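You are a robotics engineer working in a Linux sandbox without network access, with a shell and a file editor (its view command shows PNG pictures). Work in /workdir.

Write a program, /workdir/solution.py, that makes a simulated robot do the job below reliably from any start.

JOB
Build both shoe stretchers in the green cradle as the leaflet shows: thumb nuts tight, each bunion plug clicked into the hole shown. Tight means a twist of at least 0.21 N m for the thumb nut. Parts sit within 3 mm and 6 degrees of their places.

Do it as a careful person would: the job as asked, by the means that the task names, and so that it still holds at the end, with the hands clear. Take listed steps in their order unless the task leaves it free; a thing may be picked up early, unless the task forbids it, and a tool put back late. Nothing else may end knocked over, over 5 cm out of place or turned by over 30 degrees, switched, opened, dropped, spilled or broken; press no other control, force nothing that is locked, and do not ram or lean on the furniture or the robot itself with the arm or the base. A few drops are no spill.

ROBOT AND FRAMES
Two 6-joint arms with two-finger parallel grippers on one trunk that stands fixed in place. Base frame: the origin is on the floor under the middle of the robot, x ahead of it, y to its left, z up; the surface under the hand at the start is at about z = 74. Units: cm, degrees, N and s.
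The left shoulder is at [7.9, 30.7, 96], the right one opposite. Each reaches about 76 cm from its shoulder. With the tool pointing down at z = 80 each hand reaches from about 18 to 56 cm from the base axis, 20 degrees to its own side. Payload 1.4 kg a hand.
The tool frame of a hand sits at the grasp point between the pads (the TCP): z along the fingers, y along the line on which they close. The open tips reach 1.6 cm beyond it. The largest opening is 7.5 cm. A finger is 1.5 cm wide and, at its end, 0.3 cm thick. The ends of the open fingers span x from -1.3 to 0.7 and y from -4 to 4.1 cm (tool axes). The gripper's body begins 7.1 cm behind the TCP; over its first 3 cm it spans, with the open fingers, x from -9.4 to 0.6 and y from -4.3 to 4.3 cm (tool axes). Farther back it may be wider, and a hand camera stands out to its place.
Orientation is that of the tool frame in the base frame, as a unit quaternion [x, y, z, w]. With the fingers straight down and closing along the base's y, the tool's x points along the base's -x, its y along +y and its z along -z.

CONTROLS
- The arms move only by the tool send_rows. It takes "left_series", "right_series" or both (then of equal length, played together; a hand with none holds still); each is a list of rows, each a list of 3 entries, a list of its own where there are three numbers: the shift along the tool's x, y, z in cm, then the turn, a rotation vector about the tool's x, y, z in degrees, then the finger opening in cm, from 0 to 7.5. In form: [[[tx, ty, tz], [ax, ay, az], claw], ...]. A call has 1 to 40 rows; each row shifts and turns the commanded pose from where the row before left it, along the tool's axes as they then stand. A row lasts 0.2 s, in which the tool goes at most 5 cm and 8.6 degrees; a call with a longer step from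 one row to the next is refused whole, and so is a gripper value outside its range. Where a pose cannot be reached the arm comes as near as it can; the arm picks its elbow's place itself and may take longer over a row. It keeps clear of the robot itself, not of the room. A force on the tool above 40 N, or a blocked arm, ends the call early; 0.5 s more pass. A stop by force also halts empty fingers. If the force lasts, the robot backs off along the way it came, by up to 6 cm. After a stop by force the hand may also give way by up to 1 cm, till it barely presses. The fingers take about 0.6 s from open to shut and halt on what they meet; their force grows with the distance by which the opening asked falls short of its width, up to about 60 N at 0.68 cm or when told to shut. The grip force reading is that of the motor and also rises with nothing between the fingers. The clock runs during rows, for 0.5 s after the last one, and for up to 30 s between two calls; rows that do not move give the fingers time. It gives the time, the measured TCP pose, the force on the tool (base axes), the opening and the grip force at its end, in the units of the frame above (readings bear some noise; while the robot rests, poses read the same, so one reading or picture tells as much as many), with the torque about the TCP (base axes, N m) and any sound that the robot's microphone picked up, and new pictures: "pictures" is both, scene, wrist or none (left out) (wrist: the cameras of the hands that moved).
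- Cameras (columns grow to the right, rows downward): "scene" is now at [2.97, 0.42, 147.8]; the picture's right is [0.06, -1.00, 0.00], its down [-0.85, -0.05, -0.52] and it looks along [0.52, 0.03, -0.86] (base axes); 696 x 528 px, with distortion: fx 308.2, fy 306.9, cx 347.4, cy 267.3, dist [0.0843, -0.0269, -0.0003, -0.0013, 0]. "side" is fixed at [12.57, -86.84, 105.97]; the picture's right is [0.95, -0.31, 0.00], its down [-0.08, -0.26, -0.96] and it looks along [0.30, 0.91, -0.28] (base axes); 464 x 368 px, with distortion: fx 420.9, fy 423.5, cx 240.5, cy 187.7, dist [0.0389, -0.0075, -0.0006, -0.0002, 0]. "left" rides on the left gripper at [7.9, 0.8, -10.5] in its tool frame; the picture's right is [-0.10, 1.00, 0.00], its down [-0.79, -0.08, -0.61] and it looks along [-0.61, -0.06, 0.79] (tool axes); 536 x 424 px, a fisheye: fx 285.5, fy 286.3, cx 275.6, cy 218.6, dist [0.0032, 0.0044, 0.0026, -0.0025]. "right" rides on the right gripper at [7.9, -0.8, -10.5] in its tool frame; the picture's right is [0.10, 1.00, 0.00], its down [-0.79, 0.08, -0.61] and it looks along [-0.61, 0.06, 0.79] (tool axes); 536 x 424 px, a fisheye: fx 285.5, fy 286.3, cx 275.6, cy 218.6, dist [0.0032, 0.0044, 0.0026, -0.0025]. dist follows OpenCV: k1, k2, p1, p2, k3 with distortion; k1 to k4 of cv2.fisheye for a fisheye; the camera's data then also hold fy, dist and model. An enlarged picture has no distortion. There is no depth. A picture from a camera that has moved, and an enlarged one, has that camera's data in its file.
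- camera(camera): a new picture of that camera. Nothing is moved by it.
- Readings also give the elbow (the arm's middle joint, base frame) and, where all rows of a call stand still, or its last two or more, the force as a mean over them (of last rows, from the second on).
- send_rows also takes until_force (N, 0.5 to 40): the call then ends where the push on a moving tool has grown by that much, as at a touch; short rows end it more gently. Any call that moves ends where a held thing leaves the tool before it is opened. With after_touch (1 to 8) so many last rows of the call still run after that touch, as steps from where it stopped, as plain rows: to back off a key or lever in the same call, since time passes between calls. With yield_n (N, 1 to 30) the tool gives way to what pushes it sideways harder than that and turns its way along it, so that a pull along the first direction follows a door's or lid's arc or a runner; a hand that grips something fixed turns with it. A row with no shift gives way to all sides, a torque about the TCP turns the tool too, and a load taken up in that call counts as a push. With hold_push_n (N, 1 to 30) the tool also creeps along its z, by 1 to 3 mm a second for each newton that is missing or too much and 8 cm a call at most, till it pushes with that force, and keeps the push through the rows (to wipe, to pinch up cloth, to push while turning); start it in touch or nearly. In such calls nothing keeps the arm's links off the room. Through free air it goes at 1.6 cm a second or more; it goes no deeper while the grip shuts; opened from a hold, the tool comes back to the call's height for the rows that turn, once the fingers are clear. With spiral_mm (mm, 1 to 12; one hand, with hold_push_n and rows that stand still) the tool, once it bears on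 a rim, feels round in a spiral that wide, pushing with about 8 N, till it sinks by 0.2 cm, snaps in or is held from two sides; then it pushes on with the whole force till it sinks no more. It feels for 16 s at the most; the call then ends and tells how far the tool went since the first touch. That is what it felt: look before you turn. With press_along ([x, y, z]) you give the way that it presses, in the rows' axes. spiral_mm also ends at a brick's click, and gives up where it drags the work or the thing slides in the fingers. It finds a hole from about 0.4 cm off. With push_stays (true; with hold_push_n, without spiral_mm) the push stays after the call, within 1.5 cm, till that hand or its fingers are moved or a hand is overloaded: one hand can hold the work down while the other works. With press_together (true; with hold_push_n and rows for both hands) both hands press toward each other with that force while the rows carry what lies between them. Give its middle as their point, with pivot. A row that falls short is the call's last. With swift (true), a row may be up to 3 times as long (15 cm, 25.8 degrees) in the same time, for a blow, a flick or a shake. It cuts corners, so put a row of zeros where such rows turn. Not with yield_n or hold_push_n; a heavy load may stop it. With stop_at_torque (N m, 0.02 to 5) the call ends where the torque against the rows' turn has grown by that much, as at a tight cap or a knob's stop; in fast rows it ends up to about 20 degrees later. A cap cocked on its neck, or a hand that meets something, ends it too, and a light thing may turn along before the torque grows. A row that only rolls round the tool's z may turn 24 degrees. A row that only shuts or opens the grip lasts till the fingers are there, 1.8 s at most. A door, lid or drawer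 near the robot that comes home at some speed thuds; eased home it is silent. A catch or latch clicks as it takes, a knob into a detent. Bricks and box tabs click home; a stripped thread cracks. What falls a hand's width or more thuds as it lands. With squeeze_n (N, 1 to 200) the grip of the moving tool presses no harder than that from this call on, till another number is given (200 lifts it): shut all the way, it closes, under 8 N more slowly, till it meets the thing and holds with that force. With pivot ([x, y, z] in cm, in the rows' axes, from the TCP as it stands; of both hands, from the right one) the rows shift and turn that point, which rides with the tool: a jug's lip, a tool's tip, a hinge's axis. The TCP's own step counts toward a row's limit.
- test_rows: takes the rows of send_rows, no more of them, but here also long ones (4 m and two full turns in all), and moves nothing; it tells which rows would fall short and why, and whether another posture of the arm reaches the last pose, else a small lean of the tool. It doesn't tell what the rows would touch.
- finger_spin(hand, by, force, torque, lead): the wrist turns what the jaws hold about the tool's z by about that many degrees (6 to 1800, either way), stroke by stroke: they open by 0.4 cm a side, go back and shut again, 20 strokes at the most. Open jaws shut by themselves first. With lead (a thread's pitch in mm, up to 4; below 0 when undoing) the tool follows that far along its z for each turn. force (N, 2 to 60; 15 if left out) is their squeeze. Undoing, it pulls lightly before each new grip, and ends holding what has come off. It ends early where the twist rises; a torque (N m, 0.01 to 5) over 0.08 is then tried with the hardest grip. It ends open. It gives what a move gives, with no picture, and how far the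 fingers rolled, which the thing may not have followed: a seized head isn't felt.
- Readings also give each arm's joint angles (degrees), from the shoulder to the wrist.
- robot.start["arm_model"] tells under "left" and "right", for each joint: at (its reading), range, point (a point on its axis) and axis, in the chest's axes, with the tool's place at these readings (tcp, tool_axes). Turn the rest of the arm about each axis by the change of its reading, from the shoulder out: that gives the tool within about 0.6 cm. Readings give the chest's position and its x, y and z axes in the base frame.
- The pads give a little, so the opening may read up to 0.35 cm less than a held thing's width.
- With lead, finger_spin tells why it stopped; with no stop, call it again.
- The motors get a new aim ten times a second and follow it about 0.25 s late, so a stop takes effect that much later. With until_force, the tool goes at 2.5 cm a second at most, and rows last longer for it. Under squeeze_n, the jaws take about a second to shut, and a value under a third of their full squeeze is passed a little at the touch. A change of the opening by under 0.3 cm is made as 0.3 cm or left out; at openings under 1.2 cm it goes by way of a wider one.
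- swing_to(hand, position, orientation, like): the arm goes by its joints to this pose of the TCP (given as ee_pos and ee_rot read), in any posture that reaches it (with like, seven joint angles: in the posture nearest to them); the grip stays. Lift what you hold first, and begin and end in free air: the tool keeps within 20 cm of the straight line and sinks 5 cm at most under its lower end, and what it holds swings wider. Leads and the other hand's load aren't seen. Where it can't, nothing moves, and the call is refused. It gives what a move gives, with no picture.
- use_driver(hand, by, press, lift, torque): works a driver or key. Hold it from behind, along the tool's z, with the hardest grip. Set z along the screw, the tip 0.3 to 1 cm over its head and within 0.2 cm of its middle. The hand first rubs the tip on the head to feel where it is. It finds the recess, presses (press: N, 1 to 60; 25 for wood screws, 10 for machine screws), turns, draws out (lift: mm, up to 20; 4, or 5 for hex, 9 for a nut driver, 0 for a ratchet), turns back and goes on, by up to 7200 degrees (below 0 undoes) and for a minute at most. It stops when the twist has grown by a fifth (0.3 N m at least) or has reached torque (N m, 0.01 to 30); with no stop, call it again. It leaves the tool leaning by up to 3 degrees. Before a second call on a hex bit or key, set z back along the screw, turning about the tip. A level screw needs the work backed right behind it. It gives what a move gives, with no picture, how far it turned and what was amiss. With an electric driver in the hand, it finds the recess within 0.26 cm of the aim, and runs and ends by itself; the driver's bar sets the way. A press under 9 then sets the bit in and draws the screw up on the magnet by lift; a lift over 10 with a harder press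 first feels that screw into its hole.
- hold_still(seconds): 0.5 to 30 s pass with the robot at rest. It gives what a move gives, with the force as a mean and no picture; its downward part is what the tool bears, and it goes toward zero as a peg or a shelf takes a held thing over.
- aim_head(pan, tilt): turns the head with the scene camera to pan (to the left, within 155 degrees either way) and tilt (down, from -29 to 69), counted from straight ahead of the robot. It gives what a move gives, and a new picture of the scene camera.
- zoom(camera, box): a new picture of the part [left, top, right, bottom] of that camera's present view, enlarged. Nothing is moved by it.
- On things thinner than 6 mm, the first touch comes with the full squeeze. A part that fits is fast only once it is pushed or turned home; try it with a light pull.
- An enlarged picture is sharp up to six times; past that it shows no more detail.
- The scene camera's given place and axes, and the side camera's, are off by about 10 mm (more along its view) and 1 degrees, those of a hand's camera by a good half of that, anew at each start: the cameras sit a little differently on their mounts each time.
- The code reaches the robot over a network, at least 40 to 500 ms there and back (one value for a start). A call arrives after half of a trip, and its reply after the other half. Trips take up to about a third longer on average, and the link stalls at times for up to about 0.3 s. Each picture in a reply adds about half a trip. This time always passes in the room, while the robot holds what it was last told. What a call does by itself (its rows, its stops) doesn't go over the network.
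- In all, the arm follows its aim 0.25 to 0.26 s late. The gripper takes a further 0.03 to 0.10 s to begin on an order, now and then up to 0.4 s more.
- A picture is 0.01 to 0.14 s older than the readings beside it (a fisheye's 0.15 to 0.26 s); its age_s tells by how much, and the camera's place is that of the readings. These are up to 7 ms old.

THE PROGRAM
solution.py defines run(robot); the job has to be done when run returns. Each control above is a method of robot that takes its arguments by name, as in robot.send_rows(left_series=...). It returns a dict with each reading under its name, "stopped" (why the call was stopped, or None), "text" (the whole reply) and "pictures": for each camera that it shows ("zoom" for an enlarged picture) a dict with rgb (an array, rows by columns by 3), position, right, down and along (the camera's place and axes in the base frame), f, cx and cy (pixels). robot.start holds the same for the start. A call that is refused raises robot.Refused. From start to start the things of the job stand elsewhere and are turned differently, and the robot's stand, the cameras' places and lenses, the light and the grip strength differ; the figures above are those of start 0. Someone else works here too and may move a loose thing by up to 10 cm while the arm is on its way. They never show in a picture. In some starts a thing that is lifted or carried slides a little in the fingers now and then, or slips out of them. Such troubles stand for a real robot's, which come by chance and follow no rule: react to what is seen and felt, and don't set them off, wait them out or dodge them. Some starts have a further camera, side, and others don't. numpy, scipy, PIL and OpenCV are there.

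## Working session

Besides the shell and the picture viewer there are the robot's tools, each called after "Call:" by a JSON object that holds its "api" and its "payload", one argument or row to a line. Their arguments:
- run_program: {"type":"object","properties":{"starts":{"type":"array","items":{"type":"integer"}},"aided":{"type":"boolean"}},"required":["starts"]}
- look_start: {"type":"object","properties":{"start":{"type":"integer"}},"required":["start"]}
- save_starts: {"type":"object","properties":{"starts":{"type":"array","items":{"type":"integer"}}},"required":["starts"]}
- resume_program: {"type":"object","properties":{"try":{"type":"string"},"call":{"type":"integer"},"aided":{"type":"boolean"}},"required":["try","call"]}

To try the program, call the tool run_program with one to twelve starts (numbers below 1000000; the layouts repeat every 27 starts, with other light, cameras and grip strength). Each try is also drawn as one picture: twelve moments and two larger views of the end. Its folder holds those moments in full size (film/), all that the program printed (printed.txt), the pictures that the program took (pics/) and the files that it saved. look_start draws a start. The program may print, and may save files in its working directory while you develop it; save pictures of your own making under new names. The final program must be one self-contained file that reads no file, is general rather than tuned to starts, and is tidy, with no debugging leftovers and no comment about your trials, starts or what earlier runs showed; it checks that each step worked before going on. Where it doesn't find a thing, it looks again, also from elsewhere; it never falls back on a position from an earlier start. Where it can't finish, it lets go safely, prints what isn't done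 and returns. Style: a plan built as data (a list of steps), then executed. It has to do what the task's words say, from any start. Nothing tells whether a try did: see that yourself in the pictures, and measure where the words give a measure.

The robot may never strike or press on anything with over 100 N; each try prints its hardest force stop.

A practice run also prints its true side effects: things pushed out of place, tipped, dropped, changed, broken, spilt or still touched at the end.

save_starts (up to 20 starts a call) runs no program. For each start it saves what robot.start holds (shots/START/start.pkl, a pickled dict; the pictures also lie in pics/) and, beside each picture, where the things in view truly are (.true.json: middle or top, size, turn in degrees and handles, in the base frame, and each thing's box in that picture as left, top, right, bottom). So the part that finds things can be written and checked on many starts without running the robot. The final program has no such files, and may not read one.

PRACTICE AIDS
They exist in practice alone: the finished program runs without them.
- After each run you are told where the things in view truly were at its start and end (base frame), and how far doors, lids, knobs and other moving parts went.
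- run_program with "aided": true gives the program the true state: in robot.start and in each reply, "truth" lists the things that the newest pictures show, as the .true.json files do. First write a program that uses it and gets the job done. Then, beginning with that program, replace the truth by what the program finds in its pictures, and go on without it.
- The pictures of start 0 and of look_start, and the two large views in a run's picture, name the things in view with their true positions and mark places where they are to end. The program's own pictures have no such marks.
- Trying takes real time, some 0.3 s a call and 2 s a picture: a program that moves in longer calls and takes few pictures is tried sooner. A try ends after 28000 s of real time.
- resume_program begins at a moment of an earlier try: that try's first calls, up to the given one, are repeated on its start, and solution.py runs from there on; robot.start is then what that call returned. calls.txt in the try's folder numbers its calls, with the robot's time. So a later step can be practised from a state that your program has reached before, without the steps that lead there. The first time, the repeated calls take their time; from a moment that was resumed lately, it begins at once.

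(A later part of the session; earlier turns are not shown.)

```bash
cd /workdir && cat p/60_scene.py
```

```text
# ---------------------------------------------------------------------------------- the scene

TABLE_TOP = 74.                                         # in the robot's base frame
WORK_AREA = (-22.5, 34., -58., 48.)                     # where loose parts can lie
NEIGHBOURS = [((9.5, 60, -90, -50), 1.5), ((8, 60, -90, -75), 14.)]     # the things of the job next door
PLATFORM = ((-20, 16.8, -42, 42), 90.5)                 # under the shoulders, in the robot's base frame
GOOD_MATCH = 0.42
RESTING, SEATED = doubt(0.03, 0, 0, 0.3), doubt(0.08, 0, 0, 0.8)     # how far a part may creep, and sit from its place


class Part(Body):
    """A part that has been seen. It is loose, or held, or seated at its home, which is its place in the job."""

    def __init__(self, kind, T, cov):
        super().__init__(kind.shape, T, cov)
        self.kind, self.tried = kind, []
        self.home = self.grip = self.grasp = self.in_hand = self.origin = None

    @property
    def seated(self):
        return self.home is not None

    @property
    def middle(self):
        return apply(self.T, self.shape.middle)

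    @property
    def anchor(self):
        return apply(self.T, self.kind.anchor)

    def fade(self, keep=0.75):
        """Lets earlier pictures count for less before a new one is taken in. A seated part is drawn to its home."""
        if self.seated:
            back = between(self.T, self.kind.nearest(self.home, self.T)) * (1, 1, 0, 0, 0, 1)
            self.T, self.cov = nudge(self.T, (1 - keep) * back), keep ** 2 * self.cov + (1 - keep ** 2) * SEATED
        else:
            self.cov = self.cov + RESTING

    def repeats(self, other, view):
        """Whether this part overlaps another, or is that one taken to be at another distance from the camera."""
        eye = view.T[:3, 3]
        if self.kind.colour == other.kind.colour and np.linalg.norm(np.cross(other.anchor - eye, unit(self.anchor - eye))) < 1.1:
            return True
        return (other.shape.distance(apply(inverse(other.T) @ self.T, self.kind.hull)) < 0).mean() > 0.08

    def take_up(self, tool, grip):
        """Notes how the part comes to sit in the hand, whose pads centre and square it as they shut."""
        T = self.kind.nearest(inverse(tool) @ self.T, inverse(grip.tool))
        R = pointing(T[:3, :3] @ grip.tool[:3, 1], Y) @ T[:3, :3]
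        self.grip, self.origin = grip, tool @ T
        self.grasp = self.in_hand = pose(R, apply(T, grip.middle) * (1, 0, 1) - R @ grip.middle)

    def play(self, tool, slide, twist):
        """The covariance of the held part's pose, if it can slide and twist so much between the pads."""
        A = carry(apply(self.T, self.grip.middle), self.T[:3, 3]) @ np.kron(np.eye(2), tool[:3, :3])
        return A @ np.diag(np.r_[slide, 0.05, slide, twist * DEG * np.array([0.6, 1, 0.6])] ** 2) @ A.T


def rectangle(x0, x1, y0, y1, z):
    return np.array([(x0, y0, z), (x1, y0, z), (x1, y1, z), (x0, y1, z)], float)


class Relief:
    """The height of whatever stands at each place, in several maps that are grown by a margin."""
    MARGINS = (0., 0.12, 0.27, 0.45, 0.7, 1., 1.4)
    ORIGIN, SCALE = np.array([-62., -95.]), 10

    def __init__(self, pieces, layers=len(MARGINS)):
        self.maps = np.full((layers, 1250, 1750), TABLE, np.float32)
        for piece in sorted(pieces, key=lambda piece: piece[:, 2].max()):
            rim = cv2.convexHull(np.round(self.cell(piece)[:, ::-1] * 8).astype(np.int32))
            for margin, layer in zip(self.MARGINS, self.maps):
                cv2.fillConvexPoly(layer, rim, float(piece[:, 2].max()), shift=3)
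                if margin:
                    cv2.polylines(layer, [rim], True, float(piece[:, 2].max()), int(round(2 * margin * self.SCALE)), shift=3)

    def cell(self, points):
        return (points[..., :2] - self.ORIGIN) * self.SCALE

    def height(self, points, layer=0):
        cell = np.clip(self.cell(points) + 0.5, 0, np.array(self.maps.shape[1:]) - 1).astype(int)
        return self.maps[layer, cell[..., 0], cell[..., 1]]

    def crowding(self, tools, opening, side):
        """A cost for how close a hand comes to things at each of these poses; infinite where it touches."""
        if len(tools) > 1500:
            halves = [np.array_split(np.broadcast_to(a, (len(tools), *np.shape(a)[1:])), 2) for a in (tools, opening, side)]
            return np.concatenate([self.crowding(*half) for half in zip(*halves)])
        points = hand(opening, side).astype(np.float32) @ np.swapaxes(tools[:, :3, :3], 1, 2).astype(np.float32)
        points += tools[:, None, :3, 3]
        layer, above = np.array([3, 4, 6])[HAND_GRAIN], np.array([0.08, 0.3, 0.5])[HAND_GRAIN]
        cost, near = np.zeros(len(tools)), np.arange(len(tools))
        for less, price in enumerate((0.7, 3.2, 9, np.inf)):
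            close = (points[..., 2] < self.height(points, layer - less) + above * (2.2 - 0.6 * less)).any(1)
            points, near = points[close], near[close]
            cost[near] = price
        return cost


def pieces_of(body):
    return [apply(body.T, piece) for piece in body.shape.pieces]


def board_tones(view):
    """The picture's tones, less those of the bare board in it."""
    if not hasattr(view, 'tones'):
        spots = np.array([(x, side * y, 0.) for x in range(-16, 17, 2) for y in range(14, 38, 2) for side in (1, -1)])
        spots = spots[view.inside(view.project(spots))]
        spots = spots[view.clear(spots, [])]
        view.tones = tones(view.rgb)
        view.tones -= np.median(sample(view.tones, view.project(spots)[None])[0], 0) if len(spots) > 8 else (0.15, 0.32, 5.)
    return view.tones


def coloured(view, colour):
    """Where in the picture a thing of this colour may be."""
    red, yellow, light = np.moveaxis(board_tones(view), 2, 0)
    if colour == 'beech':
        edges = np.hypot(cv2.Sobel(light, -1, 1, 0), cv2.Sobel(light, -1, 0, 1)) > 0.3
        wood = (np.abs(red - 0.04) < 0.13) & (np.abs(yellow) < 0.22)
        size = max(3, int(3 * view.focal[0] / view.T[2, 3]))
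        return cv2.blur((edges & wood).astype(np.float32), (size, size)) * cv2.blur(wood.astype(np.float32), (5, 5)) > 0.02
    return {'blue': (red < -0.4) & (yellow < -0.55), 'black': (light < -0.7) & (yellow < -0.12) & (np.abs(red + 0.14) < 0.2),
            'brass': (yellow > 0.25) & (red < 0.3), 'cedar': (red > 0.24) & (yellow < 0.4), 'paper': light > -0.3}[colour]


def edge_maps(view, materials, size, known):
    """For each material and each of twelve directions: how well an edge within size pixels suits.

    The edges of the known parts do not count.
    """
    F = board_tones(view)
    gain = np.full(F.shape, 0.4, np.float32)
    for line in map(view.outline, known):
        u, v = np.round(line.pixels[view.clear(line.points, known)]).astype(int).T
        gain[v, u] = 0
    gain = cv2.erode(gain, np.ones((5, 5)))
    dx, dy = cv2.Sobel(F, -1, 1, 0) * gain, cv2.Sobel(F, -1, 0, 1) * gain
    maps = []
    for material in materials:
        weights = np.array(CONTRAST[material], np.float32)
        gx, gy = -dx @ weights[:3], -dy @ weights[:3]
        for a in np.arange(12) * np.pi / 6:
            c, s = np.float32(np.cos(a)), np.float32(np.sin(a))
            suit = c * gx + s * gy - 0.7 * np.abs(c * gy - s * gx)
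            suit += weights[3] * (np.abs(c * dx[..., 2] + s * dy[..., 2]) - 0.7 * np.abs(c * dy[..., 2] - s * dx[..., 2]))
            maps.append(cv2.blur(cv2.dilate(np.clip(suit - 0.05, 0, 0.5), np.ones((size, size))), (size, size)))
    return np.reshape(maps, (len(materials), 12, *F.shape[:2]))


def likely_poses(view, shape, anchor, rotations, seeds, spacing, count, known=()):
    """Of all these rotations with the anchor at any of the seeds, the few whose outline suits the picture best."""
    materials = sorted({*shape.material, 'crease'})
    size = int(1.5 * spacing * view.focal[0] / np.linalg.norm(seeds.mean(0) - view.T[:3, 3])) | 1
    maps, found = edge_maps(view, materials, size, known), []
    tiles = np.unique(np.floor(seeds[:, :2] / 14), axis=0, return_inverse=True)[1].ravel()
    for tile in range(tiles.max() + 1):
        here = seeds[tiles == tile]
        middle = here[np.argmin(np.linalg.norm(here - here.mean(0), axis=1))]
        for R in rotations:
            line = view.outline(Body(shape, pose(R, middle - R @ anchor)))
            if len(line.points) < 8:
                continue
            points, _, normals, kinds = [column[::len(line.points) // 90 + 1] for column in line]
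            pixels = view.project(points - middle + here[:, None])
            inside = view.inside(pixels)
            u, v = np.moveaxis(np.where(inside[..., None], pixels + 0.5, 0).astype(int), 2, 0)
            way = np.round(np.arctan2(normals[:, 1], normals[:, 0]) * 6 / np.pi).astype(int) % 12
            scores = (maps[np.searchsorted(materials, kinds), way, v, u] * inside).mean(1)
            found += [(scores[k], pose(R, here[k] - R @ anchor)) for k in np.argsort(-scores)[:4]]
    chosen = []
    for _, T in sorted(found, key=lambda item: -item[0]):
        gaps = [(np.linalg.norm(apply(T, anchor) - apply(U, anchor)), np.linalg.norm(T[:3, :3] - U[:3, :3])) for U in chosen]
        near = [turned for gap, turned in gaps if gap < 1.6]
        if len(near) < 3 and all(turned > 0.8 for turned in near):
            chosen.append(T)
            if len(chosen) == count:
                break
    return chosen


def silhouette_test(view, middle):
    """Learns the colours of a round part and its surroundings. Gives a test of how much of it a body covers."""
    patch = np.stack(np.meshgrid(*[np.linspace(-2.3, 2.3, 47)] * 2), -1)
    centre, scale = view.project(middle), view.focal[0] / np.linalg.norm(middle - view.T[:3, 3])
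    F, r = tones(sample(view.rgb, centre + patch * scale)) * (1, 1, 0.45), np.linalg.norm(patch, axis=-1)
    own, other = [np.sort(np.linalg.norm(F[:, :, None] - F[where][::3], axis=-1), -1)[..., :4].mean(-1)
                  for where in (r < 0.55, r > 2.)]
    likeness = np.clip(2 * (other - own) / (other + own + 0.02), -1, 1)

    def cover(body):
        mask = np.zeros((188, 188), np.uint8)
        for piece in pieces_of(body):
            corners = (view.project(piece) - centre) / scale * 40 + 93.5
            cv2.fillConvexPoly(mask, cv2.convexHull(np.round(corners * 8).astype(np.int32)), 255, shift=3)
        return (cv2.resize(mask, (47, 47), interpolation=cv2.INTER_AREA) * likeness).sum() / 25500
    return cover


class Scene:
    """What is known of the bench and of the parts on it."""

    def __init__(self, to_bench):
        self.bench, self.leaflet, self.parts, self.mistakes = Body(BENCH, np.eye(4)), None, [], []
        self.level()
        self.fixed = pieces_of(self.bench) + [rectangle(*box, top) for box, top in NEIGHBOURS]
        self.fixed.append(apply(to_bench, rectangle(*PLATFORM[0], PLATFORM[1])))

    def bodies(self):
        return [self.bench, *self.parts]

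    def level(self):
        """Works out the ground that loose parts can lie on: the bench and what is seated on it."""
        firm = [self.bench, *[part for part in self.parts if part.seated]]
        self.ground = Relief([piece for body in firm for piece in pieces_of(body)], 1)

    def relief(self, without=None):
        sheet = [apply(self.leaflet.T, rectangle(x, x + 1, -21.2, 21.2, 0.4)) for x in range(30)] if self.leaflet else []
        return Relief(self.fixed + sheet + [piece for part in self.parts if part is not without for piece in pieces_of(part)])

    def find_leaflet(self, view):
        seeds = np.array([(x, y, TABLE) for x in np.arange(18, 34, 1.) for y in np.arange(-22, 22, 1.)])
        rotations = turn(np.arange(-16, 17, 2)[:, None] * DEG * Z) @ turn(-63.5 * DEG * Y)
        sheets = [Body(LEAFLET, T, doubt(0.6, 0.1, 0.7, 2)) for T in likely_poses(view, LEAFLET, np.zeros(3), rotations, seeds, 1., 4)]
        for sheet in sheets:
            align([view], [sheet])
        self.leaflet = max(sheets, key=lambda sheet: sheet.match)

    def others(self, part):
        return [body for body in self.bodies() if body is not part]

    def lay(self, part, views):
        """Sets a part flat on the ground if the pictures bear that out, which makes its pose surer."""
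        kind, R = part.kind, part.T[:3, :3]
        if kind.round:
            return self.orient(part, views)
        up = max((rest[2] for rest in kind.rests), key=lambda up: up @ R[2])
        flat = pointing(R @ up) @ R
        floor = self.ground.height(part.middle)
        trial = Part(kind, pose(flat, part.middle - flat @ kind.shape.middle), doubt(0.1, 0.01, 0.2, 4))
        trial.T[2, 3] = floor + kind.height(flat)
        corners = apply(trial.T, kind.hull)
        if (R @ up)[2] > np.cos(25 * DEG) and (corners[:, 2] - self.ground.height(corners)).min() > -0.3:
            align(views, [trial], self.others(part))
            if trial.match > part.match - 0.025:
                part.T, part.cov, part.match = trial.T, trial.cov, trial.match

    def orient(self, part, views):
        """Works out which way a round part points, trying how it can rest on the ground or lean on something.

        Returns by how much the answer beats the best one that differs from it.
        """
        kind, middle, others = part.kind, part.anchor, self.others(part)
        ring = middle + rectangle(-0.7, 0.7, -0.7, 0.7, 0.2)
        views = [view for view in views if view.inside(view.project(ring)).all() and view.clear(ring, others[1:]).all()]
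        views = sorted(views, key=lambda view: -np.linalg.norm(middle - view.T[:3, 3]) / view.focal[0])[-4:]
        tests, ranked = [silhouette_test(view, middle) for view in views], []

        def gap(T):
            corners = apply(T, kind.shape.corners)
            return (corners[:, 2] - self.ground.height(corners)).min()

        def fit(trial):
            scores = []
            for view, cover in zip(views, tests):
                trial.cov = trial.cov + doubt(0.13, 0, 0, 0)
                align([view], [trial], others)
                scores.append((trial.match, cover(trial)))
            trial.match, covered = np.mean(scores, 0)
            return trial.match + 0.4 * covered - np.clip(0.6 * abs(gap(trial.T)) - 0.1, 0, 0.25)

        leaning = [pointing(np.array(up)) for up in tilts(20, 55, 90, 125, 160)]
        for k, rest in enumerate(kind.rests + leaning if views else []):
            resting, trials = k < len(kind.rests), []
            for R in spins(360 if abs(rest[2, 2]) > 0.999 else 30) @ rest:
                T = pose(R, middle - R @ kind.anchor)
                if not resting:
                    trials.append(Part(kind, T, doubt(0.2, 0.2, 12, 12)))
                elif abs(gap(T)) < 0.6:
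                    trials.append(Part(kind, shift(0, 0, -gap(T)) @ T, doubt(0.2, 0.02, 1, 15)))
            trials.sort(key=lambda trial: -sum(cover(trial) for cover in tests))
            ranked += [(fit(trial) + 0.1 * resting + 0.04 * (k == 0), trial) for trial in trials[:12 if resting else 2]]
        if not ranked:
            return 0
        score, best = max(ranked, key=lambda item: item[0])
        part.T, part.cov, part.match, part.shown = best.T, best.cov, best.match, best.shown
        return score - max([other for other, trial in ranked if trial.T[:3, 2] @ best.T[:3, 2] < 0.9], default=0)

    def candidates(self, kind, view, views, unusual):
        """Parts of this kind that show in the view and are not known yet, each fitted to all the views."""
        mask, spacing = coloured(view, kind.colour), 0.35 if kind.round else 0.7
        x0, x1, y0, y1 = WORK_AREA
        grid = np.stack(np.meshgrid(np.arange(x0, x1, spacing), np.arange(y0, y1, spacing), 0.), -1).reshape(-1, 3)
        rests = kind.rests if kind.round else kind.rests[1:] if unusual else kind.rests[:1]
        hiders = [Body(b.shape, b.T, grow=0.25) for b in self.parts + [self.leaflet] if b]
        anchor_height = np.mean([kind.height(R) + R[2] @ kind.anchor for R in rests])
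        seeds = grid + (self.ground.height(grid) + anchor_height)[:, None] * Z
        pixels = view.project(seeds)
        inside = view.inside(pixels)
        seeds, (u, v) = seeds[inside], np.round(pixels[inside]).astype(int).T
        seeds = seeds[cv2.erode(mask.astype(np.uint8), np.ones((3, 3)))[v, u] > 0]
        seeds = seeds[view.clear(seeds, hiders)]
        if len(seeds) < 3:
            return []
        yaws = spins(30 if kind.round else 5 if kind is SPINDLE else 10)
        rotations = [yaw @ R for R in rests for yaw in (yaws[:1] if kind.round and abs(R[2, 2]) > 0.99 else yaws)]
        found = []
        for T in likely_poses(view, kind.shape, kind.anchor, rotations, seeds, spacing, 12 if kind.round else 6, self.parts):
            part = Part(kind, T, doubt(0.3, 0.3, 14, 14) if kind.round else doubt(0.5, 0.25, 3, 4))
            prior = part.cov
            align([view], [part], self.bodies())
            if part.match > 0.7 * GOOD_MATCH:
                part.cov = prior
                align(views, [part], self.bodies())
                found.append(part)
        return [part for part in found if part.shown > kind.least_shown and part.match > self.match_needed(part)]

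    def match_needed(self, part):
        """The match it takes to believe in a new part; more where one like it has turned out not to be."""
        alike = [other for other in self.mistakes if other.kind is part.kind and np.linalg.norm(other.anchor - part.anchor) < 1]
        return (GOOD_MATCH if part.kind is SPINDLE else 0.55) + 0.07 * len(alike)

    def strike_out(self, part):
        self.parts.remove(part)
        self.mistakes.append(part)

    def forget(self, views):
        """Strikes out the loose parts that are no longer where they were, and returns them."""
        gone = []
        for part in [part for part in self.parts if not part.seated]:
            trial = Part(part.kind, part.T, doubt(0.15, 0.1, 1, 1))
            align(views, [trial], self.others(part))
            if trial.shown > part.kind.least_shown and trial.match < 0.8 * GOOD_MATCH:
                gone.append(part)
                self.strike_out(part)
        return gone

    def find(self, wanted, views, unusual=False, fresh=None):
        """Adds parts that the fresh views show, till there are as many of each kind as wanted says."""
        def lacks(kind):
            return sum(part.kind is kind for part in self.parts) < wanted[kind]

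        for view in fresh or views:
            for colour in ('cedar', 'blue', 'brass', 'black', 'beech'):
                found = [part for kind in wanted if kind.colour == colour and lacks(kind) and not (unusual and kind.round)
                         for part in self.candidates(kind, view, views, unusual)]
                for part in sorted(found, key=lambda part: -part.match - 0.02 * part.shape.radius):
                    if lacks(part.kind) and not any(part.repeats(other, view) for other in self.parts):
                        self.lay(part, views)
                        self.parts.append(part)
        return [kind for kind in wanted if lacks(kind)]
```

```bash
cd /workdir && cat p/70_plan.py p/80_job.py
```

```text
# ---------------------------------------------------------------------------------- planning

HOVER = 4.5
MOST_LEAN = 66          # degrees
RELEASE = 0.55          # how much wider than a part the fingers open at its place
ASIDES = ((0., 0.), (0.4, 2.), (-0.4, 2.), (0.85, 7.), (-0.85, 7.))
Leg = namedtuple('Leg', 'arm grip start aside goal final price')


def strain(arm, tools):
    """A cost for how awkward these tool poses are for the arm; infinite out of reach."""
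    slack = np.minimum(*[arm.chain.slack(arm.rough_joints(shift(0, 0, up) @ tools)) for up in (0, HOVER + 1)])
    lean = np.arccos(np.clip(-tools[..., 2, 2], -1, 1)) / DEG
    askew = np.abs(np.arcsin(np.clip(tools[..., 2, 1], -1, 1))) / DEG
    cost = (np.maximum(0, 60 - slack) / 12) ** 2 + (lean / 42) ** 2 + (askew / 12) ** 2
    return np.where((slack > 12) & (lean < MOST_LEAN) & (askew < 32), cost, np.inf)


def blindness(arm, tools, relief):
    """A cost for how poorly the hand's camera sees what lies at the fingertips: at a flat slant, or not at all."""
    eyes, tips = tools[:, :3] @ arm.camera[:, 3], tools[:, :3] @ np.r_[FINGERTIPS, 1]
    way = tips[:, None] + (eyes - tips)[:, None] * np.linspace(0.2, 1, 12)[:, None]
    slant = np.arccos(unit(eyes - tips)[:, 2]) / DEG
    return (np.maximum(0, slant - 50) / 22) ** 2 + 4 * (way[..., 2] < relief.height(way, 4) + 0.5).any(1)


def handling(arm, kind, poses, relief, openings, care, asides=((0., 0.),), tolls=0):
    """For each grip, the least cost of holding the part at one of these poses, that pose, and how far aside to aim.

    Where a finger has no room, the hand may aim aside at a price: the part then gives way as the fingers shut.
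    """
    tools = poses[:, None] @ kind.tools
    base = strain(arm, tools) + [g.cost for g in kind.grips] + tolls
    some = np.isfinite(base)
    base[some] += care * blindness(arm, tools[some], relief)
    cost, aim, openings = np.full(base.shape, np.inf), np.zeros(base.shape), np.broadcast_to(openings, base.shape)
    for aside, price in asides:
        some, new = base + price < np.minimum(cost, cost.min() + 25), np.full(base.shape, np.inf)
        new[some] = base[some] + price + relief.crowding(tools[some] @ shift(0, aside, 0), openings[some], arm.side)
        aim, cost = np.where(new < cost, aside, aim), np.minimum(new, cost)
    best = cost.argmin(0)
    return cost.min(0), poses[best], aim[best, np.arange(len(best))]


def picking(arm, part, relief):
    """What handling tells for taking a part up from where it lies.

    A round part that is hard to get at may be taken askew, at a price: it swings round as the fingers shut.
    """
    kind, pivot = part.kind, shift(*part.anchor)
    widths, openings = np.array([(g.width, g.opening) for g in kind.grips]).T
    for roll, yaw, enough in ((0, 0, 12), (0, 45, 30), (30, 45, 0)):
        skews = np.array([(a, 0, b) for a in range(-roll, roll + 1, 15) for b in range(-yaw, yaw + 1, 15)])
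        poses = (pivot @ pose(turn(skews * DEG)) @ inverse(pivot))[:, None] @ kind.alike(part.T)
        tolls = np.repeat(np.linalg.norm(skews, axis=1), poses.shape[1])[:, None] / (2.5 * widths)
        found = handling(arm, kind, np.concatenate(poses), relief, openings, 0.3, ASIDES[:3 + 2 * kind.round], tolls)
        if not kind.round or found[0].min() < enough or np.linalg.norm(part.anchor - arm.chain.points[1]) > 77:
            break
    return found


def stages(kind, relief):
    """Poses at which a part can be put down on free level ground, and a cost for each.

    The spindle is long, so it may stand with one foot on the cradle and the other on the board.
    """
    spots = np.array([(x, side * y, 0.) for x in np.arange(-13.5, 14, 3) for y in np.arange(1.5, 37, 3) for side in (1, -1)])
    feet = kind.seats if kind is SPINDLE else kind.shape.middle[None]
    foot, found = np.linalg.norm(kind.hull[:, None] - feet, axis=2).argmin(1), []
    for rest in kind.stages:
        sole = kind.hull @ rest[2] + kind.height(rest) < 0.1
        for R in spins(360 if kind.round and rest[2, 2] > 0.99 else 15) @ rest:
            origins = spots - R @ kind.shape.middle
            floors, under = relief.height(origins[:, None] + feet @ R.T), origins[:, None] + kind.hull @ R.T
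            free = (relief.height(under, -1) < floors[:, foot] + 0.02).all(1) & (floors < (0.02 if kind.round else DECK)).all(1)
            free &= (relief.height(under) > floors[:, foot] - 0.02)[:, sole].all(1) & (floors > -0.02).all(1)
            slope = (floors[:, :1] - floors[:, -1:]) / (np.ptp(feet[:, 0]) + 1e-6)
            origins[:, 2] = floors.mean(1) + kind.height(R) + 3.5 * np.abs(slope[:, 0])
            found.append(pose(R @ turn(slope * Y), origins)[free])
    poses = np.concatenate(found)
    edge = np.minimum(17.8 - np.abs(poses[:, 0, 3]), 10)
    return poses, (4 + 0.1 * (10 - edge)).astype(np.float32)


def stage_costs(arms, kind, variants):
    """The grips that can serve at stages, and for each stage, arm and such grip the least strain and the variant to use."""
    poses, groups = variants[:, 0], []
    for rest in np.unique(np.round(poses[:, 2, :3], 2), axis=0):
        some = np.flatnonzero(np.abs(poses[:, 2, :3] - rest).max(1) < 0.02)
        floor = poses[some[0], 2, 3] - kind.height(poses[some[0], :3, :3])
        for v, T in enumerate(variants[some[0]]):
            tools = T @ kind.tools
            lowest = (hand(3) @ tools[:, 2, :3].T + tools[:, 2, 3]).min(0)
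            usable = (np.abs(tools[:, 2, 1]) < 0.2) & (-tools[:, 2, 2] > np.cos(MOST_LEAN * DEG)) & (lowest > floor + 0.08)
            groups.append((some, v, np.flatnonzero(usable)))
    grips = np.unique([g for _, _, usable in groups for g in usable]).astype(int)
    cost = np.full((len(poses), len(arms), len(grips)), np.inf, np.float32)
    place = np.zeros(cost.shape, np.int8)
    for some, v, usable in groups:
        extra = [kind.grips[g].cost for g in usable]
        for a, arm in enumerate(arms):
            near = some[poses[some, 1, 3] * arm.side > -24]
            for few in np.array_split(near, len(near) // 200 + 1):
                cells = np.ix_(few, [a], np.searchsorted(grips, usable))
                new = (strain(arm, variants[few, v][:, None] @ kind.tools[usable]) + extra)[:, None]
                place[cells], cost[cells] = np.where(new < cost[cells], v, place[cells]), np.minimum(new, cost[cells])
    return grips, cost, place


def plan(arms, part, goals, relief):
    """The first leg of the cheapest way to get a part to one of the goals, put down at most twice between."""
    kind = part.kind
    widths, openings = np.array([(g.width, g.opening) for g in kind.grips]).T
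    first, starts, aims = map(np.array, zip(*[picking(arm, part, relief) for arm in arms]))
    last, ends, _ = map(np.array, zip(*[handling(arm, kind, goals, relief, widths + RELEASE, 1.) for arm in arms]))
    for a, g in part.tried:
        first[a, g] += 3
    if not np.isfinite(first).any() or not np.isfinite(last).any():
        raise Trouble(f'neither hand can {"place" if np.isfinite(first).any() else "get at"} the {kind.name}')
    a, g = np.unravel_index(np.argmin(first + last), first.shape)
    direct = Leg(arms[a], g, starts[a, g], aims[a, g], ends[a, g], True, (first + last)[a, g])
    if direct.price < first.min() + last.min() + 6:
        return direct

    poses, tolls = stages(kind, relief)
    if len(poses):
        variants = np.array([kind.alike(T, 30 if kind is NUT else 180) for T in poses])
        grips, cost, place = stage_costs(arms, kind, variants)
        first, last, checked = np.float32(first[:, grips]), np.float32(last[:, grips]), np.zeros(len(poses), bool)
    while len(poses):
        arrive, leave = (cost + first).min((1, 2)) + tolls, (cost + last).min((1, 2))
        via = (cost + (cost + (leave + tolls)[:, None, None]).min(0)).min((1, 2))
        back = (cost + (cost + arrive[:, None, None]).min(0)).min((1, 2)) + tolls + leave
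        total = arrive + np.minimum(leave, via)
        best = np.argmin(total)
        if total[best] >= direct.price:
            break
        needed = [best] + [np.argmin(back)] * int(via[best] < leave[best])
        if checked[needed].all():
            a, k = np.unravel_index(np.argmin(cost[best] + first), first.shape)
            g = grips[k]
            return Leg(arms[a], g, starts[a, g], aims[a, g], variants[best, place[best, a, k]], False, total[best])
        order = np.argsort(np.minimum(total, back))
        for s in {*needed, *order[~checked[order]][:25]} - {*np.flatnonzero(checked)}:
            a, k = np.nonzero(np.isfinite(cost[s]))
            tools = variants[s, place[s, a, k]] @ kind.tools[grips[k]]
            cost[s, a, k] += relief.crowding(tools, openings[grips[k]], 1 - 2 * a)
            checked[s] = True
    if np.isinf(direct.price):
        raise Trouble(f'found no way to bring the {kind.name} to its place')
    return direct


def next_aim(aims, landings, sight):
    """Where to aim after these misses: at the likeliest spot not yet landed on, less the drift of the landings.

    A place is known least well along the camera's line of sight.
    """
    spots = np.stack(np.meshgrid(*[np.linspace(-0.4, 0.4, 41)] * 2), -1).reshape(-1, 2)
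    odds = np.exp(-((spots ** 2).sum(1) - 0.65 * (spots @ unit(sight[:2])) ** 2) / 0.025)
    for landing in landings:
        odds *= 1 - 0.85 * np.exp(-((spots - landing) ** 2).sum(1) / 0.028)
    return spots[np.argmax(odds)] - (np.sum(landings, 0) - np.sum(aims, 0)) / (len(aims) + 1)


def longest_run(arm, tools, relief):
    """Of a ring of tool poses, the most in a row that the arm can follow."""
    q = arm.rough_joints(shift(0, 0, 0.5) @ tools)
    ends = np.minimum(q - arm.chain.limits[:, 0], arm.chain.limits[:, 1] - q).min(-1)
    free = (ends > 12 * DEG) & (arm.chain.slack(q) > 25) & (relief.crowding(shift(0, 0, 0.3) @ tools, 4.2, arm.side) < 5)
    order = np.roll(np.arange(len(tools)), -np.argmin(free))
    runs = np.split(order, np.flatnonzero(~free[order]))
    return max((run[free[run]] for run in runs), key=len)


def route(arm, goal, relief, claw):
    """Joint angles that take the hand, with what it holds, over everything to the goal's joint angles."""
    points = np.vstack(hand([claw, arm.width], arm.side))
    if arm.held:
        points = np.vstack([points, apply(arm.held.in_hand, arm.held.kind.hull)])
    chain, ends = arm.chain, [arm.q, goal]
    tools = [arm.model(q, arm.play)[0] for q in ends]

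    def raised(T, up):
        q = np.clip(arm.rough_joints(shift(0, 0, up) @ T), chain.limits[:, 0] + 4 * DEG, chain.limits[:, 1] - 4 * DEG)
        q[2] = max(q[2], chain.zero[2] + 36 * DEG)
        return q

    def gap(q):
        world = apply(arm.model(q, arm.play)[0], points)
        return (world[:, 2] - relief.height(world, -1)).min()

    def steps(a, b):
        A, B = chain.forward(a)[0], chain.forward(b)[0]
        count = int(max(np.linalg.norm(A[:3, 3] - B[:3, 3]) / 3.5, np.abs(a - b).max() / (6.5 * DEG))) + 1
        return [a + (b - a) * k / count for k in range(1, count + 1)]

    middle = (ends[0] + ends[1]) / 2
    home = np.r_[middle[0], 22 * DEG, 88 * DEG, 58 * DEG, 90 * DEG, middle[5]]
    for detour in ([], [home]):
        for height in (0, 4, 6.5, 9, 11.5, 14, 18, 23):
            tops = [raised(T, height - T[2, 3]) if height > T[2, 3] + 0.5 else q for T, q in zip(tools, ends)]
            stops = [tops[0], *detour, tops[1]]
            across = [q for a, b in zip(stops, stops[1:]) for q in steps(a, b)]
            if all(gap(q) > min(1.5, gap(tops[0]) - 0.1, gap(tops[1]) - 0.1) and gap(q) > 0.6 for q in across):
                up = steps(ends[0], tops[0]) + tops[:1] if tops[0] is not ends[0] else []
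                down = tops[1:] + steps(tops[1], ends[1]) if tops[1] is not ends[1] else []
                return up + across + down
    raise Trouble(f'found no free way for the {arm.name} hand')


def viewpoint(arm, target, distance, relief, slant=0, earlier=()):
    """The easiest tool pose, and its cost, from which the hand's camera sees the target at about this slant.

    It looks across the lines of sight of earlier views.
    """
    R = (spins(15)[:, None] @ turn(np.arange(-30, 50, 10)[:, None] * DEG * -Y) @ DOWN).reshape(-1, 3, 3)
    sight = arm.camera[:3, :3] @ unit(np.array([0, -0.2, 1]))
    tools, rays = pose(R, target - R @ (arm.camera[:3, 3] + distance * sight)), R @ sight
    cost = strain(arm, tools) + relief.crowding(shift(0, 0, -2) @ tools, 7.5, arm.side)
    cost += ((np.arccos(-rays[:, 2]) / DEG - slant) / (15 if slant else 33)) ** 2
    for view in earlier:
        before = unit(target - view.T[:3, 3])
        cost += 10 * np.exp(5 * (rays @ before - 1)) + 5 * (rays[:, :2] @ before[:2]) ** 2
    way = target + rays[:, None] * np.arange(-8, -1.9, 0.5)[:, None]
    cost += 10 * (way[..., 2] < relief.height(way, 3)).any(1)
    return tools[np.argmin(cost)], cost.min()


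# ---------------------------------------------------------------------------------- looking

class Workshop:
    """The robot at the bench: it finds the parts, and moves its hands among them."""

    def __init__(self, robot, wanted):
        self.robot, self.wanted, self.arms = robot, wanted, [Arm(robot, 'left'), Arm(robot, 'right')]
        self.scene, self.head, self.parked, self.close_views = None, None, set(), []

    def park(self, arm):
        """Takes a hand out of the way, beside the bench."""
        if arm not in self.parked:
            goal = arm.chain.solve(arm.to_bench @ pose(DOWN, (24, 54 * arm.side, 98)))
            arm.reset()
            if self.scene:
                arm.follow(route(arm, goal, self.scene.relief(arm.held), arm.claw))
            else:
                arm.follow(np.linspace(arm.q, goal, 12)[1:])
            self.parked.add(arm)

    def travel(self, arm, T, claw=None):
        """Brings a hand to a pose, over everything in between."""
        self.park(next(other for other in self.arms if other is not arm))
        self.parked.discard(arm)
        claw = arm.claw if claw is None else claw
        arm.reset()
        arm.follow(route(arm, arm.joints(T), self.scene.relief(arm.held), arm.width if arm.held else claw), claw)

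    def lift(self, arm, height=HOVER):
        """Raises a hand straight up, as far as it reaches."""
        path = []
        for up in np.linspace(0, height, int(height / 0.8) + 2)[1:]:
            T = shift(0, 0, up) @ arm.tool()
            if arm.chain.slack(arm.rough_joints(T)) < 8:
                break
            path.append(arm.joints(T))
        if path:
            arm.follow(path, free=False)

    def find_bench(self):
        """Finds the green cradle with the head's camera, which sets the bench frame."""
        grid = np.stack(np.meshgrid(np.arange(15, 95, 0.5), np.arange(-60, 60, 0.5), TABLE_TOP - TABLE + DECK), -1)[:, :, 0]
        for pan in (5, 30, -20):
            picture = self.robot.aim_head(pan=pan, tilt=56)['pictures']['scene']
            view = View(picture)
            pixels = view.project(grid)
            F, inside = sample(tones(view.rgb), pixels), view.inside(pixels)
            red, yellow, _ = np.moveaxis(F - np.median(F[inside], 0), 2, 0)
            green = cv2.morphologyEx(((red < -0.17) & (yellow > -0.2) & inside).astype(np.uint8), cv2.MORPH_OPEN, np.ones((5, 5)))
            _, labels = cv2.connectedComponents(green)
            spots = grid[labels == 1 + np.argmax(np.bincount(labels.ravel(), minlength=2)[1:])]
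            if not 550 < len(spots) / 4 < 950:
                continue
            middle, _, angle = cv2.minAreaRect(spots[:, :2].astype(np.float32))
            to_bench = inverse(pose(turn(((angle + 45) % 90 - 45) * DEG * Z), (*middle, TABLE_TOP - TABLE)))
            view, bench = View(picture, to_bench), Body(BENCH, np.eye(4))
            align([view], [bench], eye=Body(None, view.T, doubt(1.2, 1.2, 1, 1.5)))
            if bench.match > 0.3:
                self.scene, self.head = Scene(to_bench), view
                self.scene.find_leaflet(view)
                for arm in self.arms:
                    arm.refer_to(to_bench)
                return
        raise Trouble('the green cradle is not in sight')

    def head_views(self):
        """Enlarged pictures of both halves of the bench."""
        for arm in self.arms:
            self.park(arm)
        (x0, x1, y0, y1), views = WORK_AREA, []
        for area in ((x0, x1, -3, y1), (x0, x1, y0, 3)):
            box = self.head.box(rectangle(*area, 0))
            views.append(View(self.robot.zoom(camera='scene', box=box)['pictures']['zoom']))
            views[-1].T = self.head.T
        align([self.head, *views], [self.scene.bench], self.scene.parts, Body(None, self.head.T, doubt(0.4, 0.4, 0.4, 0.4)))
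        return views

    def look(self, arm, view=None):
        """Corrects the poses of the tool, of what it holds and of all other parts in a picture from the hand."""
        view = view or arm.picture()
        eye, held = Body(None, arm.tool(), arm.tool_cov()), arm.held
        if held:
            held.T, held.cov = eye.T @ held.grasp, held.play(eye.T, 0.08, 1.5)
        shown = [part for part in self.scene.parts if view.inside(view.project(apply(part.T, part.kind.hull))).any()]
        for part in self.scene.parts:
            part.match, part.shown = 0., 0
        for part in shown:
            part.fade()
        align([view], [self.scene.bench, *shown], [self.scene.leaflet], eye, held)
        arm.learn(eye.T, eye.cov)
        self.close_views = [] if held else [view]
        if held:
            outward = eye.T[:3, 2] - Z
            outward = np.r_[unit(outward - eye.T[:3, 1] * (outward @ eye.T[:3, 1])), 0, 0, 0]
            slid = Part(held.kind, held.T, held.play(eye.T, 0.06 if held.kind.round else 0.3, 6) + 0.16 * np.outer(outward, outward))
            align([view], [slid], self.scene.others(held))
            if slid.match > held.match + 0.07:
                held.T, held.match = slid.T, slid.match
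                held.grasp = held.kind.nearest(inverse(eye.T) @ slid.T, held.grasp)
            held.in_hand = held.kind.nearest(inverse(eye.T) @ held.T, held.grasp)
        return view

    def view_of(self, target, distance, slant=0, earlier=(), arms=None, claw=7.5):
        """Takes the better placed hand to where its camera sees the target, from farther off if need be.

        Returns that arm, if there is one.
        """
        relief, target, options = self.scene.relief(), np.array(target, float), []
        for arm in arms or self.arms:
            for farther in (0, 5, 10, 16):
                T, cost = viewpoint(arm, target, distance + farther, relief, slant, earlier)
                options.append((cost + farther + 1.5 * (arm in self.parked), T, arm))
        cost, T, arm = min(options, key=lambda option: option[0])
        if np.isfinite(cost):
            self.travel(arm, T, claw)
            return arm

    def survey(self):
        """Finds the bench and the parts, and lets each arm learn where its hand truly is."""
        for arm in self.arms:
            self.park(arm)
        self.find_bench()
        views = self.head_views()
        self.scene.find({kind: count for kind, count in self.wanted.items() if not kind.round}, views)
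        for arm in self.arms:
            for x, y, distance, claw in ((-3, 16, 34, 7.5), (6, 32, 30, 2.), (-8, 36, 28, 4.)):
                if self.view_of((x, y * arm.side, 0), distance, arms=[arm], claw=claw):
                    view = arm.picture()
                    arm.find_mount(view)
                    views.append(self.look(arm, view))
        self.scene.find(self.wanted, views)
        for arm in self.arms[::-1]:
            self.feel_fingertips(arm)

    def feel_fingertips(self, arm):
        """Touches a free spot of the bench lightly, which tells how far the fingers truly reach."""
        relief, R = self.scene.relief(), spins(30) @ DOWN
        spots = np.array([(x, y * arm.side, 0.) for x in np.arange(-13, 4, 2) for y in np.arange(3, 36, 2)])
        spots[:, 2] = self.scene.ground.height(spots)
        spots = spots[(relief.height(spots, -1) == spots[:, 2]) & (spots[:, 2] < DECK)]
        spots[:, 2] = np.where(spots[:, 2] > 1, DECK, 0)
        tools = pose(R, spots[:, None] - R @ FINGERTIPS).reshape(-1, 4, 4)
        cost = strain(arm, tools) + relief.crowding(shift(0, 0, 0.4) @ tools, 1.5, arm.side) + 0.2 * np.hypot(*tools[:, :2, 3].T)
        T = tools[np.argmin(cost)]
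        self.travel(arm, shift(0, 0, 3) @ T, 0)
        self.look(arm)
        arm.move(shift(0, 0, 1.1) @ T, step=0.5)
        self.look(arm)
        arm.sink(arm.tool()[2, 3] - T[2, 3] + 0.6, FINGERTIPS)
        self.look(arm)
        arm.lengthen(np.clip(arm.tool()[2, 3] - T[2, 3], -0.2, 0.7))
        self.lift(arm)

    def search(self, kind):
        """Looks over the whole bench anew, and then from close by, till no part of this kind is missing."""
        views = self.head_views()
        self.scene.forget(views)
        if kind not in self.scene.find(self.wanted, views):
            return
        for unusual in (False, True):
            for x, y in ((0, -36), (0, 34), (12, 18), (12, -18), (-10, -18), (-10, 18), (0, 0), (20, -40), (20, 36)):
                if kind not in self.scene.find(self.wanted, views, unusual, views[-1:] if len(views) > 2 else views):
                    return
                arm = self.view_of((x, y, 0), 28, 30 * unusual)
                if arm:
                    views.append(self.look(arm))
            views = views[:2]

    def examine(self, part):
        """Looks closely at a round part from several sides, till it is clear which way it points."""
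        views = []
        for _ in range(4):
            arm = self.view_of(part.anchor, 19, 50, views)
            if not arm:
                break
            part.cov = doubt(0.25, 0.1, 5, 5)
            views.append(arm.picture(self.look(arm).box(part.anchor + rectangle(-2, 2, -2, 2, 0))))
            if len(views) > 1 and self.scene.orient(part, views) > 0.08:
                break
        self.confirm(part)
        return views

    def confirm(self, part):
        """Gives a part up for lost if the last picture does not show it where it was."""
        if part.shown and part.match < 0.8 * GOOD_MATCH:
            self.scene.strike_out(part)
            raise Trouble(f'the {part.kind.name} is not where it was')
```

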